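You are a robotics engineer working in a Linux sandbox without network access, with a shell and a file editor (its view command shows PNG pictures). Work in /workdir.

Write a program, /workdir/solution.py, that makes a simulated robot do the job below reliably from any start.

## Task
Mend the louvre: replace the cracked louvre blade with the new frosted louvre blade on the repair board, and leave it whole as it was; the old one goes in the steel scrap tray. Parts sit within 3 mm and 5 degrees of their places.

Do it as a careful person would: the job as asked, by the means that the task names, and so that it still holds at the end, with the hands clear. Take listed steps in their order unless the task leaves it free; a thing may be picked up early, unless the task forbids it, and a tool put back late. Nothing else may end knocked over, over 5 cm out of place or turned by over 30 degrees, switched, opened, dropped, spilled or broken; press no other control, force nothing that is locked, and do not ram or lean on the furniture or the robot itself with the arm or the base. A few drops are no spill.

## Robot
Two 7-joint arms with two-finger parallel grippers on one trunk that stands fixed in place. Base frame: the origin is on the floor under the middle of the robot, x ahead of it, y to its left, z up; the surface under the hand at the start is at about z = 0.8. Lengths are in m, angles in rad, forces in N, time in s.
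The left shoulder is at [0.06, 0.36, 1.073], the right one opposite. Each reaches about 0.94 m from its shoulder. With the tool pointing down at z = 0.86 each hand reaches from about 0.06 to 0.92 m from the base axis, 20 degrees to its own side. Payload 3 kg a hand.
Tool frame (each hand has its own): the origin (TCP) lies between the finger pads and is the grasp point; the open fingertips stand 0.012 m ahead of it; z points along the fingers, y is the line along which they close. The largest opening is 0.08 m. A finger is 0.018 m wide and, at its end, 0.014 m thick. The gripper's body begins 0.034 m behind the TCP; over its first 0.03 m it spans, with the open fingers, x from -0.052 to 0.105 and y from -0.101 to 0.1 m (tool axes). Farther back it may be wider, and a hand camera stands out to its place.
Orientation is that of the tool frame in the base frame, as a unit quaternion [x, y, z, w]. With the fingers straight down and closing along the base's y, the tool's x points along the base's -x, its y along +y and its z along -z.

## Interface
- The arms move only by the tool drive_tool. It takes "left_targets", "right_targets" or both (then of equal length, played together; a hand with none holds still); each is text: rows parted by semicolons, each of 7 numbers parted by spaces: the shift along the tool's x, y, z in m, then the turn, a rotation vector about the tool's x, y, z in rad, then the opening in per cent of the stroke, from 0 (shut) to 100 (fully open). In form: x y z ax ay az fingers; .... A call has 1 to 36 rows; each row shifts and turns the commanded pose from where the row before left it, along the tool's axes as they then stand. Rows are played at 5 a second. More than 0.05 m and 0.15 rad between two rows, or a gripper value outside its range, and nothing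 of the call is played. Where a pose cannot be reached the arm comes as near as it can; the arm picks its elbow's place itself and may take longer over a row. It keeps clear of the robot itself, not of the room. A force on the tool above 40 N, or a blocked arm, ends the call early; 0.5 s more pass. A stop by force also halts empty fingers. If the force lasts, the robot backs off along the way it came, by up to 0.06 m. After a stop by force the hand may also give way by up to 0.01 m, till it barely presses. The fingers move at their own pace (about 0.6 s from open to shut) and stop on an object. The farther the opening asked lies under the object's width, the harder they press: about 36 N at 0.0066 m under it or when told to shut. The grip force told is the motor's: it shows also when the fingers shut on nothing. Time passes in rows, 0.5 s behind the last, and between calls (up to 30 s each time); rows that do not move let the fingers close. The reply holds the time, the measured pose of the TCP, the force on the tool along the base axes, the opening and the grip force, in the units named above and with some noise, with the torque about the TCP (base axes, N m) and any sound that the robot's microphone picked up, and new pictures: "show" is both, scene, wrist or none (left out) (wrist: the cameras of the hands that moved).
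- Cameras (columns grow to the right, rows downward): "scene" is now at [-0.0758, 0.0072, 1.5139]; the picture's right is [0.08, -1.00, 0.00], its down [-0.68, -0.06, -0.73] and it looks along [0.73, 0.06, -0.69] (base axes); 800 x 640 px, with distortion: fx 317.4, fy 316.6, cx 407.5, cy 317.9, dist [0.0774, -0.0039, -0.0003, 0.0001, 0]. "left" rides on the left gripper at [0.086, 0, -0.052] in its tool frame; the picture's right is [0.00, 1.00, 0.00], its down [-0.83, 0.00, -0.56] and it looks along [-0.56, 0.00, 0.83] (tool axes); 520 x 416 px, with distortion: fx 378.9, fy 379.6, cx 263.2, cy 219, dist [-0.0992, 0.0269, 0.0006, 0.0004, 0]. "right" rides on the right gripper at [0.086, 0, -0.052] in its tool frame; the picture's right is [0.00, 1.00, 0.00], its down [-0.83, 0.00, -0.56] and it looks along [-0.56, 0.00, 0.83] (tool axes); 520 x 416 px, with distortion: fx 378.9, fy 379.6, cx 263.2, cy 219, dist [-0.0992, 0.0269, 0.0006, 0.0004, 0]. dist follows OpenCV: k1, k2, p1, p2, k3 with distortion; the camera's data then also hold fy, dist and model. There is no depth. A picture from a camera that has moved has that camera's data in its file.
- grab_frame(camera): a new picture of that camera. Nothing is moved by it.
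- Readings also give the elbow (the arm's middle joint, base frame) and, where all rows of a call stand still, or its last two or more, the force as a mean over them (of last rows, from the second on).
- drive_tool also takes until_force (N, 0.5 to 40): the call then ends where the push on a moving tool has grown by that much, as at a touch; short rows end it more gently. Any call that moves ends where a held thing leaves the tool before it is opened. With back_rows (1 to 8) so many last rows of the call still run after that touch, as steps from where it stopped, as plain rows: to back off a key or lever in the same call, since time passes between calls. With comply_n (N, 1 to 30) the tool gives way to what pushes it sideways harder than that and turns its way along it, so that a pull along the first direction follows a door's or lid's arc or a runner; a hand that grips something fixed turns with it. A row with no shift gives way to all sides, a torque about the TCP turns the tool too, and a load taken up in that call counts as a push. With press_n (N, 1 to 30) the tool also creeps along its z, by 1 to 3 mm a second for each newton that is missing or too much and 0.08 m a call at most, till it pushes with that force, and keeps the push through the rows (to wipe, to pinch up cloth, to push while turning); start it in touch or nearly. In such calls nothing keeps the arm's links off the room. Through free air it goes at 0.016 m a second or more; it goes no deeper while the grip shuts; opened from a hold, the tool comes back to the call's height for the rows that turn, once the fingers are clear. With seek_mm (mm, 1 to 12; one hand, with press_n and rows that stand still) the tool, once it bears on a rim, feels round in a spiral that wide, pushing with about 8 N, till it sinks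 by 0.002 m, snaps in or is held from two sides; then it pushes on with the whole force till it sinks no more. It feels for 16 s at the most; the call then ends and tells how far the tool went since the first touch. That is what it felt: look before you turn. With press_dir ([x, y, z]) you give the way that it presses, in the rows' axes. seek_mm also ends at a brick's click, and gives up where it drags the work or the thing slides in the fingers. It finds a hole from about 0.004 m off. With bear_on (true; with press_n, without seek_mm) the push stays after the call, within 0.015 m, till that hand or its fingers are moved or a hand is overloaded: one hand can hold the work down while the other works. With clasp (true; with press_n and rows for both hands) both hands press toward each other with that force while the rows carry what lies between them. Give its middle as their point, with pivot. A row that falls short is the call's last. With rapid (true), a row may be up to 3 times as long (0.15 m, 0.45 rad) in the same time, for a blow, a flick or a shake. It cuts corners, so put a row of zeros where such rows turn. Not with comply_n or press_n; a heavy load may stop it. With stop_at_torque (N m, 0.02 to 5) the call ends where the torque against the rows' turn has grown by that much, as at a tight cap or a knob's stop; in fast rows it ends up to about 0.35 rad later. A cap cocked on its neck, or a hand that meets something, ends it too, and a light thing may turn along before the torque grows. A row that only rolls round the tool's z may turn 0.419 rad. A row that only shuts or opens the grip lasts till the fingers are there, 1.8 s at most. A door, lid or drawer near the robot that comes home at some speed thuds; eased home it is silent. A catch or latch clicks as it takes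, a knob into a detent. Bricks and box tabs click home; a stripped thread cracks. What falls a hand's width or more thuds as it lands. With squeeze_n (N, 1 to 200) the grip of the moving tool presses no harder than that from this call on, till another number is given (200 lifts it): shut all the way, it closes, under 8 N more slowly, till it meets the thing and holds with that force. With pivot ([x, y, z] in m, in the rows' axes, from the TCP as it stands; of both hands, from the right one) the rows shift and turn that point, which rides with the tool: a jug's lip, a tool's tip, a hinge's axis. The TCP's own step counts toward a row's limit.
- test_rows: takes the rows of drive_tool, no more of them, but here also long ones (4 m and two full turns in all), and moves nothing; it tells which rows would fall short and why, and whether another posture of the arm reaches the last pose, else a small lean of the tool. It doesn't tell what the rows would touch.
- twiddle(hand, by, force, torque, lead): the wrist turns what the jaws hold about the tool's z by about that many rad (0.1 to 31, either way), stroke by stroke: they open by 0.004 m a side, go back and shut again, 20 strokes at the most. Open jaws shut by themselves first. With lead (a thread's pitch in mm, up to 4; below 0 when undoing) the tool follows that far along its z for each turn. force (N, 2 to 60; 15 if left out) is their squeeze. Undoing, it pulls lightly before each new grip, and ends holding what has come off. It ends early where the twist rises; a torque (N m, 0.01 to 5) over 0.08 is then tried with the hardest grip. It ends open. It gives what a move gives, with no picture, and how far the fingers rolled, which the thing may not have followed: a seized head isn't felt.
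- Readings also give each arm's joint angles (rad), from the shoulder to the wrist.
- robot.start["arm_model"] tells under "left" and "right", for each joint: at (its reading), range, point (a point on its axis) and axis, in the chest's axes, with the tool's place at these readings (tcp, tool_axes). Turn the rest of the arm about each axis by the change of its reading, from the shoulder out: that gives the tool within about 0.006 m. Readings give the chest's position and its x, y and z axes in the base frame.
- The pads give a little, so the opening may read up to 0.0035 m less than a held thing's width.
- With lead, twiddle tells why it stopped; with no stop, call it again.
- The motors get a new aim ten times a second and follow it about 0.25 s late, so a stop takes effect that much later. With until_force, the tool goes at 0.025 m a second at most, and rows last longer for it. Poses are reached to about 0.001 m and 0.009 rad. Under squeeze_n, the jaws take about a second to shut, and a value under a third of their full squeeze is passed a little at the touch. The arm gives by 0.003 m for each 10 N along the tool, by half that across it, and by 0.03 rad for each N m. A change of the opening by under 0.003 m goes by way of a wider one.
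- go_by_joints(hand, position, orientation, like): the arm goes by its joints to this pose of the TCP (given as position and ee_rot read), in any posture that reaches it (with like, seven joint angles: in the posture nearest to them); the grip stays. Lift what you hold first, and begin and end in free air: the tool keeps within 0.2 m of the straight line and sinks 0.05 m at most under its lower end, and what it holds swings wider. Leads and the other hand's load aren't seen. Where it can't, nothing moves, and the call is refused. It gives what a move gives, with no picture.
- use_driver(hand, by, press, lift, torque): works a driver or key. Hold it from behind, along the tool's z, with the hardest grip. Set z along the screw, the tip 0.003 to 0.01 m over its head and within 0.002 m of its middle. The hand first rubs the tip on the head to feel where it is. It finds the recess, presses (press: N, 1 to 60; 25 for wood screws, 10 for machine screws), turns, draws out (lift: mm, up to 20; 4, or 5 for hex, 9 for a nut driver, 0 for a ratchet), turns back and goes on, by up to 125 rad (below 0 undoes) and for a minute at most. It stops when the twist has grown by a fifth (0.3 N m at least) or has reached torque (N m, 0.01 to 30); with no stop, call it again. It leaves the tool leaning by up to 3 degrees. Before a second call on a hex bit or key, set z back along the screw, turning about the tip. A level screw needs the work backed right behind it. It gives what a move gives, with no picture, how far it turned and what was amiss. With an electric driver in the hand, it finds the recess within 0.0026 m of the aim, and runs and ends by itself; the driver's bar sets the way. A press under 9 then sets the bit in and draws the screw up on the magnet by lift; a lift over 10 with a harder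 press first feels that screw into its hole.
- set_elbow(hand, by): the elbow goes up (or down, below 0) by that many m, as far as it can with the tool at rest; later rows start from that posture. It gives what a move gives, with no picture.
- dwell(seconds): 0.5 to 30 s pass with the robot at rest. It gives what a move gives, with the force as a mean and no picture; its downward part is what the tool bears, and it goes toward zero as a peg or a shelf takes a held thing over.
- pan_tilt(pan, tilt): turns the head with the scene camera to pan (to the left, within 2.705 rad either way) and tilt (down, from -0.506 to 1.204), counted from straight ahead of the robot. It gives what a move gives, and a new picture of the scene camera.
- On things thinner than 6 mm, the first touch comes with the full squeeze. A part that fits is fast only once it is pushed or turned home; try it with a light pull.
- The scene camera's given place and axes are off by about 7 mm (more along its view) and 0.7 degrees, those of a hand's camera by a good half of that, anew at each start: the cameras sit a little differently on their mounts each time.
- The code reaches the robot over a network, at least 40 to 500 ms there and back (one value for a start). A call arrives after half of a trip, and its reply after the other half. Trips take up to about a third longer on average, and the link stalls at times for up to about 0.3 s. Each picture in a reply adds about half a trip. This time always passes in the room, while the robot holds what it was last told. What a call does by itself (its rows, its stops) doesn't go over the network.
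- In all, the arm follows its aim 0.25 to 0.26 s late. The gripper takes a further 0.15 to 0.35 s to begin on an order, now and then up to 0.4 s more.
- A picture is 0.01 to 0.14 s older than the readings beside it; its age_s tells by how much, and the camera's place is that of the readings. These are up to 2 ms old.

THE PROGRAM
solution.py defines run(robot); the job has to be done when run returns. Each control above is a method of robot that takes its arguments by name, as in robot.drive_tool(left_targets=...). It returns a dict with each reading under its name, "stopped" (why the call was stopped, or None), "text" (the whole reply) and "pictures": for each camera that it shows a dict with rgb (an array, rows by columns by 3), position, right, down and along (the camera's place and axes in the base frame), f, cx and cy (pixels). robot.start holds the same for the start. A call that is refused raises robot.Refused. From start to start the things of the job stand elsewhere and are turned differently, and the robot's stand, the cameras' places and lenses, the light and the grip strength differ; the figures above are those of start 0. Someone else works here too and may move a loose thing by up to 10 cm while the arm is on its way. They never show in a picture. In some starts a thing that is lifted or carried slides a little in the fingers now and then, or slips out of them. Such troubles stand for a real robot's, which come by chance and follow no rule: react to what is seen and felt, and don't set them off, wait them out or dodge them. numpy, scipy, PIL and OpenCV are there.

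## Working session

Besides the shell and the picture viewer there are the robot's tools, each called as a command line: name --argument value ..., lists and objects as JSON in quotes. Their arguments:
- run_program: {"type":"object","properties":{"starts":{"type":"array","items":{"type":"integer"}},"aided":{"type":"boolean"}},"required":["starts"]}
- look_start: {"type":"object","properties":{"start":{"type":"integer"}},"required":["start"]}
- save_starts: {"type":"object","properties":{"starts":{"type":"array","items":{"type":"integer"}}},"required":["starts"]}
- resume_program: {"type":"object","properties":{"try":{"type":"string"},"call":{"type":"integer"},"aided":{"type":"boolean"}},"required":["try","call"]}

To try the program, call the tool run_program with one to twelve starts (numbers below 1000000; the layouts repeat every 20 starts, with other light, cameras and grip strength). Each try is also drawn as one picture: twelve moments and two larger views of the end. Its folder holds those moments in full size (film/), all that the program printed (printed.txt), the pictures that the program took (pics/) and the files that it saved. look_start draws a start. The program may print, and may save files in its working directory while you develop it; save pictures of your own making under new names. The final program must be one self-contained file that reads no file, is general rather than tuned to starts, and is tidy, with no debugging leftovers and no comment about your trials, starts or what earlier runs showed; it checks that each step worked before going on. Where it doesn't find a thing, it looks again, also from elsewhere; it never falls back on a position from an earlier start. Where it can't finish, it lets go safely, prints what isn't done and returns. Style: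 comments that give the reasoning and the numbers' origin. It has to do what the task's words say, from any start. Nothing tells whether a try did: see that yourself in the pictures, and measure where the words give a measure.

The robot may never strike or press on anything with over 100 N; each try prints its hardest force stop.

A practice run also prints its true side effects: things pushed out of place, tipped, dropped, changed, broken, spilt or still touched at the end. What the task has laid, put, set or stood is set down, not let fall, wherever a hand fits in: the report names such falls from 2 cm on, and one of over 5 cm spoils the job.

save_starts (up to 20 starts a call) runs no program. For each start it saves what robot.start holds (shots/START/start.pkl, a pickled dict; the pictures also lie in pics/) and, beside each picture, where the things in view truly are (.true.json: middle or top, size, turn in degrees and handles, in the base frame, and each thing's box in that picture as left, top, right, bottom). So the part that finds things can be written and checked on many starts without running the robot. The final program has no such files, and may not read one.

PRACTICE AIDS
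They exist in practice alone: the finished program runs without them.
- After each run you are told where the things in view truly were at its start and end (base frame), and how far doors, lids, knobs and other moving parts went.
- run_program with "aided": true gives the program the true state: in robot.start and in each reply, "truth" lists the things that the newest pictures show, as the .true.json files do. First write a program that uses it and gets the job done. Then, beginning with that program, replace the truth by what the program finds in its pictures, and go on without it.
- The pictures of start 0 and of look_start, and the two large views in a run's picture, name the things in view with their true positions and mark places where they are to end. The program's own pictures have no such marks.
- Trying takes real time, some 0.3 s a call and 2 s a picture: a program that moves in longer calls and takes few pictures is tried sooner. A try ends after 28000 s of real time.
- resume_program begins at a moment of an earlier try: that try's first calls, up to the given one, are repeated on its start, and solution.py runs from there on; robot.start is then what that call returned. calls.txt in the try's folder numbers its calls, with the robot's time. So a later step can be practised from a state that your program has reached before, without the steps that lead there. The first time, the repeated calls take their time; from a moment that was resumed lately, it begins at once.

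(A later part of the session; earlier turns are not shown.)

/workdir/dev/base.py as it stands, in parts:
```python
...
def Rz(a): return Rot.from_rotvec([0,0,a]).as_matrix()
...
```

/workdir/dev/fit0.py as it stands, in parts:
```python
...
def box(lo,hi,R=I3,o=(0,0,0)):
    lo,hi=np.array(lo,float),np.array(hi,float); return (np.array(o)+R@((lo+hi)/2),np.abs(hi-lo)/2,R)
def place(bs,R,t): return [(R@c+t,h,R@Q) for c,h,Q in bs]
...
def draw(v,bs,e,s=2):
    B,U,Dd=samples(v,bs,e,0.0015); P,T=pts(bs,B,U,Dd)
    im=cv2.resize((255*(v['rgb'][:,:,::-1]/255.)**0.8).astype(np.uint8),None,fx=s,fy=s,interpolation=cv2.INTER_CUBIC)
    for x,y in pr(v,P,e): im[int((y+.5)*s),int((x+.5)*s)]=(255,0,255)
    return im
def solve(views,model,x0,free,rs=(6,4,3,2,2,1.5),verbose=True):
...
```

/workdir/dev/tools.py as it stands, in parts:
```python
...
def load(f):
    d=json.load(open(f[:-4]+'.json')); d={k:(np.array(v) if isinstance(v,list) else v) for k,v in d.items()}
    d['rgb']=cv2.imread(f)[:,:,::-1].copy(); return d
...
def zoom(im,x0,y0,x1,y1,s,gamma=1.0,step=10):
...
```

View /workdir/v/a.png

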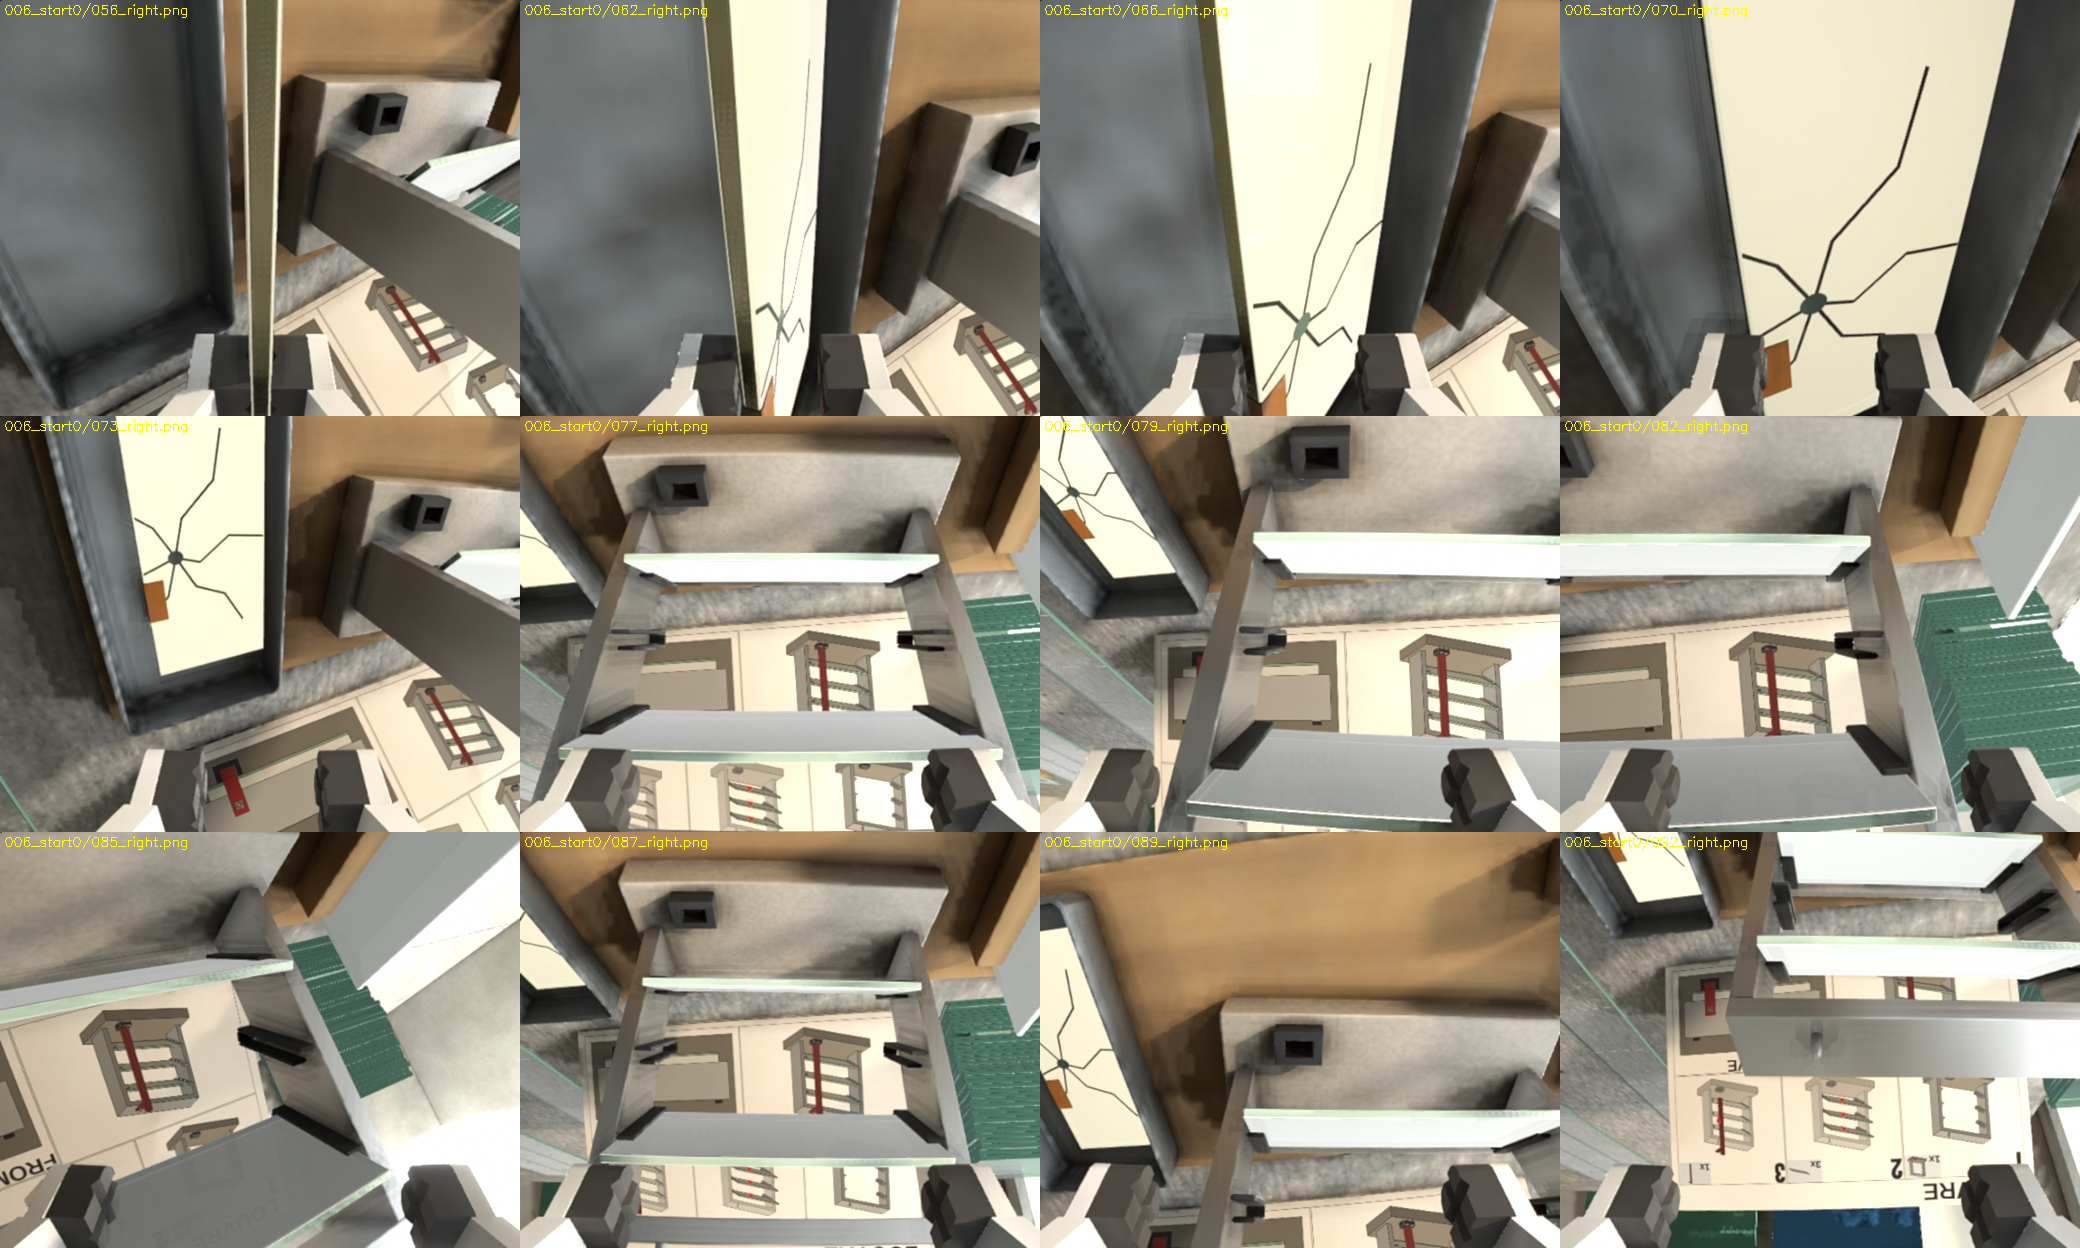

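```bash
cd /workdir/dev; python3 -c "
from tools import *
P='../runs/006_start0/pics/'
L=lambda n:cv2.imread(P+'%03d_right.png'%n)
a=[zoom(L(77),80,195,160,255,8,0.6),zoom(L(77),360,195,440,255,8,0.6),zoom(L(79),185,195,265,255,8,0.6),zoom(L(82),260,198,340,258,8,0.6),zoom(L(85),230,182,310,242,8,0.6),zoom(L(87),355,190,435,250,8,0.6),zoom(L(92),430,50,510,110,8,0.6),zoom(L(89),220,182,300,242,8,0.5),zoom(L(92),220,180,300,240,8,0.9)]
cv2.imwrite('../v/a.png',np.vstack([np.hstack(a[i:i+3]) for i in(0,3,6)]))
"
```

```text
(no output)
```

View /workdir/v/a.png

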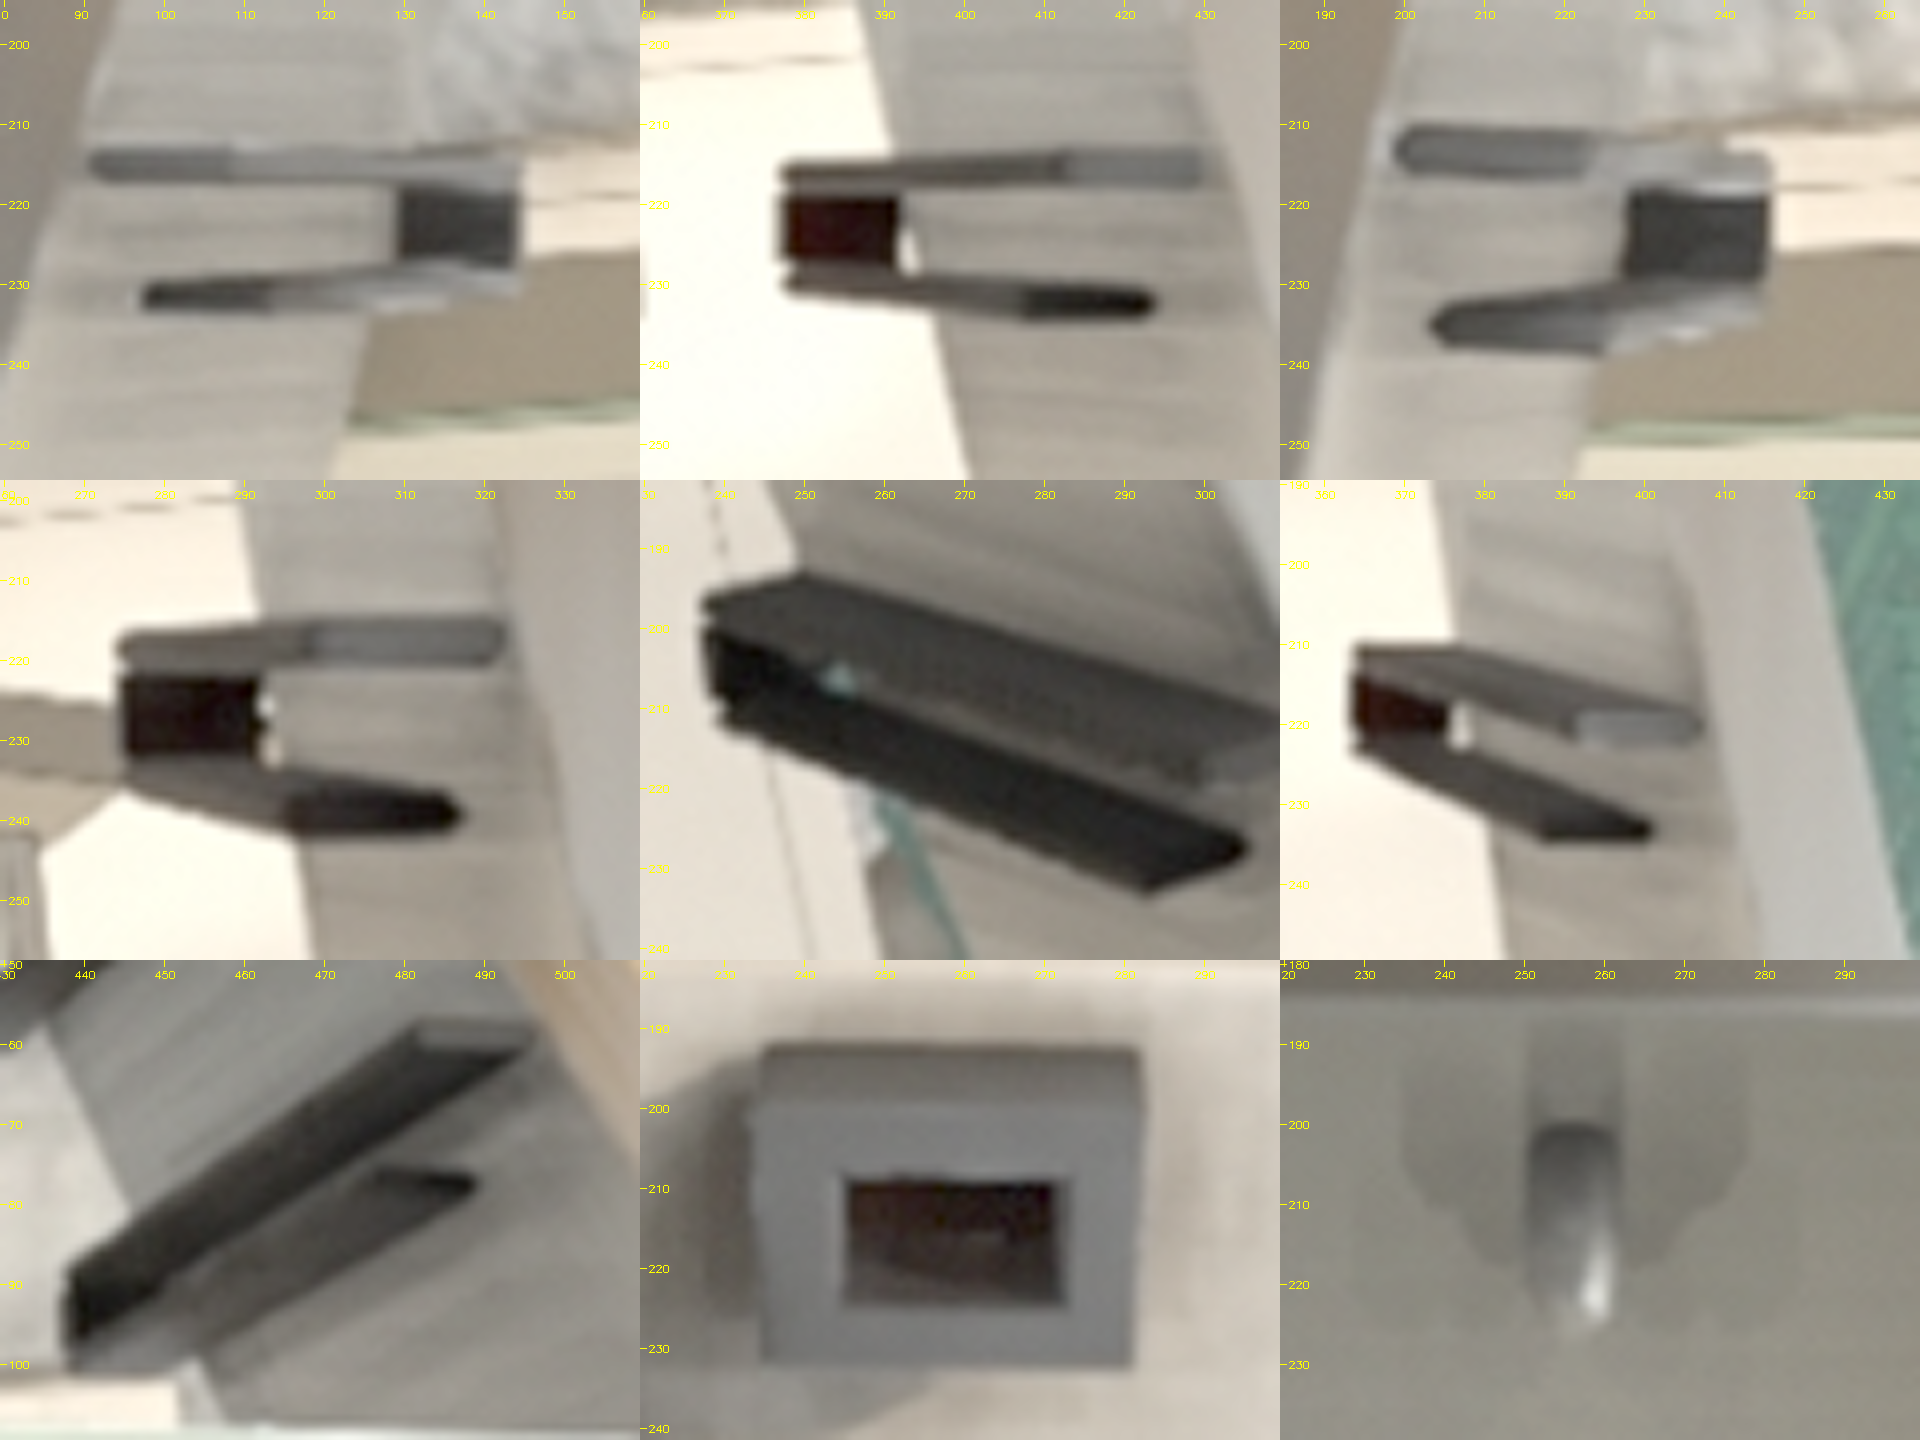

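```bash
cd /workdir/dev; cat > t3.py <<'EOF'
from fit0 import *
fs=sorted(glob.glob('../runs/004_start0/pics/0[2-5]*.png'))+['../runs/003_start0/pics/%03d_left.png'%i for i in(5,7,9)]+['../runs/005_start0/pics/%03d_left.png'%i for i in(6,)]
views=[]
for f in fs:
    v=load(f); v['cam']=f.split('_')[-1][0]; v['name']=f; v['g']=''; views.append(v)
for i,g in((77,'0'),(79,'1'),(82,'2'),(85,'2'),(87,'2'),(89,'3'),(92,'3')):
    v=load('../runs/006_start0/pics/%03d_right.png'%i); v['cam']='r'; v['g']=g; views.append(v)
x0=json.load(open('x2.json'))
x0.update(blz=930,NZ=857,bz=834,hz1=1046,hz0=1034,kz1=1076,rv0=82,rv1=92,rl0=-22,ru0=-13,r1=43,rl=-2.5,ru=4,rt=2.5,hu0=-47.7,hu1=-35.7,hv0=-71,hv1=-53,
  TX=533,TY=-90,Tyaw=-1,tl=112.5,tw=57.5,tz=844,twall=3,rkl=75,rkw=26,rkz=834,rkg=3.5,rkx=0,BX=447,BY=273,Byaw=-1,Bl=18,Bw=21,Bz=838)
x0['lz']=-1;x0['rz']=1
for g,(a,b,c) in zip('0123',[(575.5,140.4,-7.46),(578,141,-6.5),(578.5,141.5,-7.5),(579,142,-8)]): x0.update({'X'+g:a,'Y'+g:b,'yaw'+g:c})
def model(x,v):
    g=lambda *k: np.array([x[a] if isinstance(a,str) else a for a in k])*1e-3
    G=v['g']
    bs=[box(g('bu0',-x['bv'],809),g('bu1','bv','bz')),box(g('ju0','jv0','bz'),g('ju1','jv1','hz0')),box(g('ju0',-x['jv0'],'bz'),g('ju1',-x['jv1'],'hz0')),
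        box(g('ju0',-x['jv1'],'hz0'),g('ju1','jv1','hz1')),box(g('su0','sv0','bz'),g('su1','sv1','sz'))]
    if not G: bs+=[box(g('ku0','kv0',835),g('ku1','kv1','kz1')),box(g('ku1','kv0','tz0'),g('tu1','kv1','tz1'))]
    else: bs+=[box(g('hu0','hv0',x['sz']-.1),g('hu1','hv1',x['sz']+.1))]
    Q=Rot.from_rotvec([0,np.radians(x['tilt']),0]).as_matrix()
    for i in(-1,0,1):
        o=g('blu','blv',x['blz']+i*x['pitch'])
        if i or not G: bs.append(box(g(-40,-90,-2.5),g(40,90,2.5),Q,o))
        for s in(-1,1):
            bs.append(box(g('rl0',s*x['rv0'],x['rl']-x['rt']),g('r1',s*x['rv1'],'rl'),Q,o))
            bs.append(box(g('ru0',s*x['rv0'],'ru'),g('r1',s*x['rv1'],x['ru']+x['rt']),Q,o))
    bs=place(bs,Rz(np.radians(x['yaw'+G])),g('X'+G,'Y'+G,'Z'))
    bs+=place([box(g(-90,-2.5,x['NZ']-40),g(90,2.5,x['NZ']+40))]+[box(g(x['rkx']-x['rkl'],s*x['rkg'],809),g(x['rkx']+x['rkl'],s*x['rkw'],'rkz')) for s in(-1,1)],Rz(np.radians(x['Nyaw'])),g('NX','NY',0))
    bs+=place([box(g(-x['Bl'],-x['Bw'],809),g('Bl','Bw','Bz'))],Rz(np.radians(x['Byaw'])),g('BX','BY',0))
    if not G:
        l,w,t=x['tl'],x['tw'],x['twall']
        bs+=place([box(g(-l,s*(w-t),809),g(l,s*w,'tz')) for s in(-1,1)]+[box(g(s*(l-t),-w,809),g(s*l,w,'tz')) for s in(-1,1)],Rz(np.radians(x['Tyaw'])),g('TX','TY',0))
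    return bs
if __name__=='__main__':
    cam=[c+k for c in 'lr' for k in 'xyzabc']
    x,err=solve(views,model,x0,cam+[k+g for k in('X','Y','yaw') for g in['','0','1','2','3']]+['BX','BY','TX','TY','Tyaw','Bl','Bw','rkl','rkw','rkx'],rs=(8,6,4))
    x,err=solve(views,model,x,[k for k in x if k not in('Z','rv','blu','blz','NZ','Ntilt','twall','blv')],rs=(4,3,2,2,1.5))
    print({k:round(float(v),2) for k,v in x.items()})
    json.dump(x,open('x3.json','w'))
    ims=[draw(v,model(x,v),err(x,v)) for v in views]
    for j,idx in enumerate([(15,18,20,10),(0,4,5,9)]):
        cv2.imwrite('../v/o%d.png'%j,np.vstack([np.hstack([ims[idx[0]],ims[idx[1]]]),np.hstack([ims[idx[2]],ims[idx[3]]])]))
EOF
time python3 t3.py
```

```text
8 41110 0.5898519235754832
6 41280 0.5220155637289732
4 40967 0.47432752485821933
4 41022 0.38884045217527463
3 40761 0.3679863593494122
2 39353 0.32797611793623715
2 39063 0.32474635103105587
1.5 37742 0.30301600539809614
{'X': 575.22, 'Y': 140.07, 'Z': 0.0, 'yaw': -7.52, 'bu0': -59.6, 'bu1': 59.63, 'bv': 111.96, 'bz': 833.51, 'ju0': -19.56, 'ju1': 33.85, 'jv0': 92.06, 'jv1': 103.48, 'hz0': 1034.09, 'hz1': 1045.58, 'tilt': 35.01, 'blu': 0.0, 'blz': 930.0, 'pitch': 56.09, 'blv': -0.16, 'ku0': -45.82, 'ku1': -36.65, 'kv0': -69.66, 'kv1': -54.83, 'kz1': 1075.2, 'tu1': 3.79, 'tz0': 1046.37, 'tz1': 1051.14, 'su0': -52.56, 'su1': -29.76, 'sv0': -76.89, 'sv1': -47.54, 'sz': 846.0, 'rv': 81.0, 'NX': 540.64, 'NY': 330.26, 'Nyaw': -1.0, 'NZ': 857.0, 'Ntilt': -0.02, 'lx': -0.13, 'ly': 2.21, 'lz': -2.37, 'la': 8.43, 'lb': -0.36, 'lc': -9.39, 'rx': -0.45, 'ry': 0.08, 'rz': -0.19, 'ra': -0.18, 'rb': 9.96, 'rc': -0.61, 'rv0': 81.56, 'rv1': 90.88, 'rl0': -19.69, 'ru0': -11.11, 'r1': 42.72, 'rl': -2.81, 'ru': 3.99, 'rt': 2.48, 'hu0': -47.0, 'hu1': -35.46, 'hv0': -69.77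, 'hv1': -53.16, 'TX': 533.14, 'TY': -89.48, 'Tyaw': -1.02, 'tl': 112.3, 'tw': 57.5, 'tz': 842.78, 'twall': 3.0, 'rkl': 74.45, 'rkw': 25.66, 'rkz': 836.62, 'rkg': 3.4, 'rkx': -0.08, 'BX': 444.69, 'BY': 269.15, 'Byaw': -1.04, 'Bl': 16.89, 'Bw': 19.83, 'Bz': 838.61, 'X0': 575.28, 'Y0': 139.63, 'yaw0': -7.45, 'X1': 575.69, 'Y1': 139.49, 'yaw1': -7.41, 'X2': 578.19, 'Y2': 142.03, 'yaw2': -8.1, 'X3': 578.81, 'Y3': 141.65, 'yaw3': -7.69}
real	1m5.302s
user	1m9.258s
sys	0m0.645s
```

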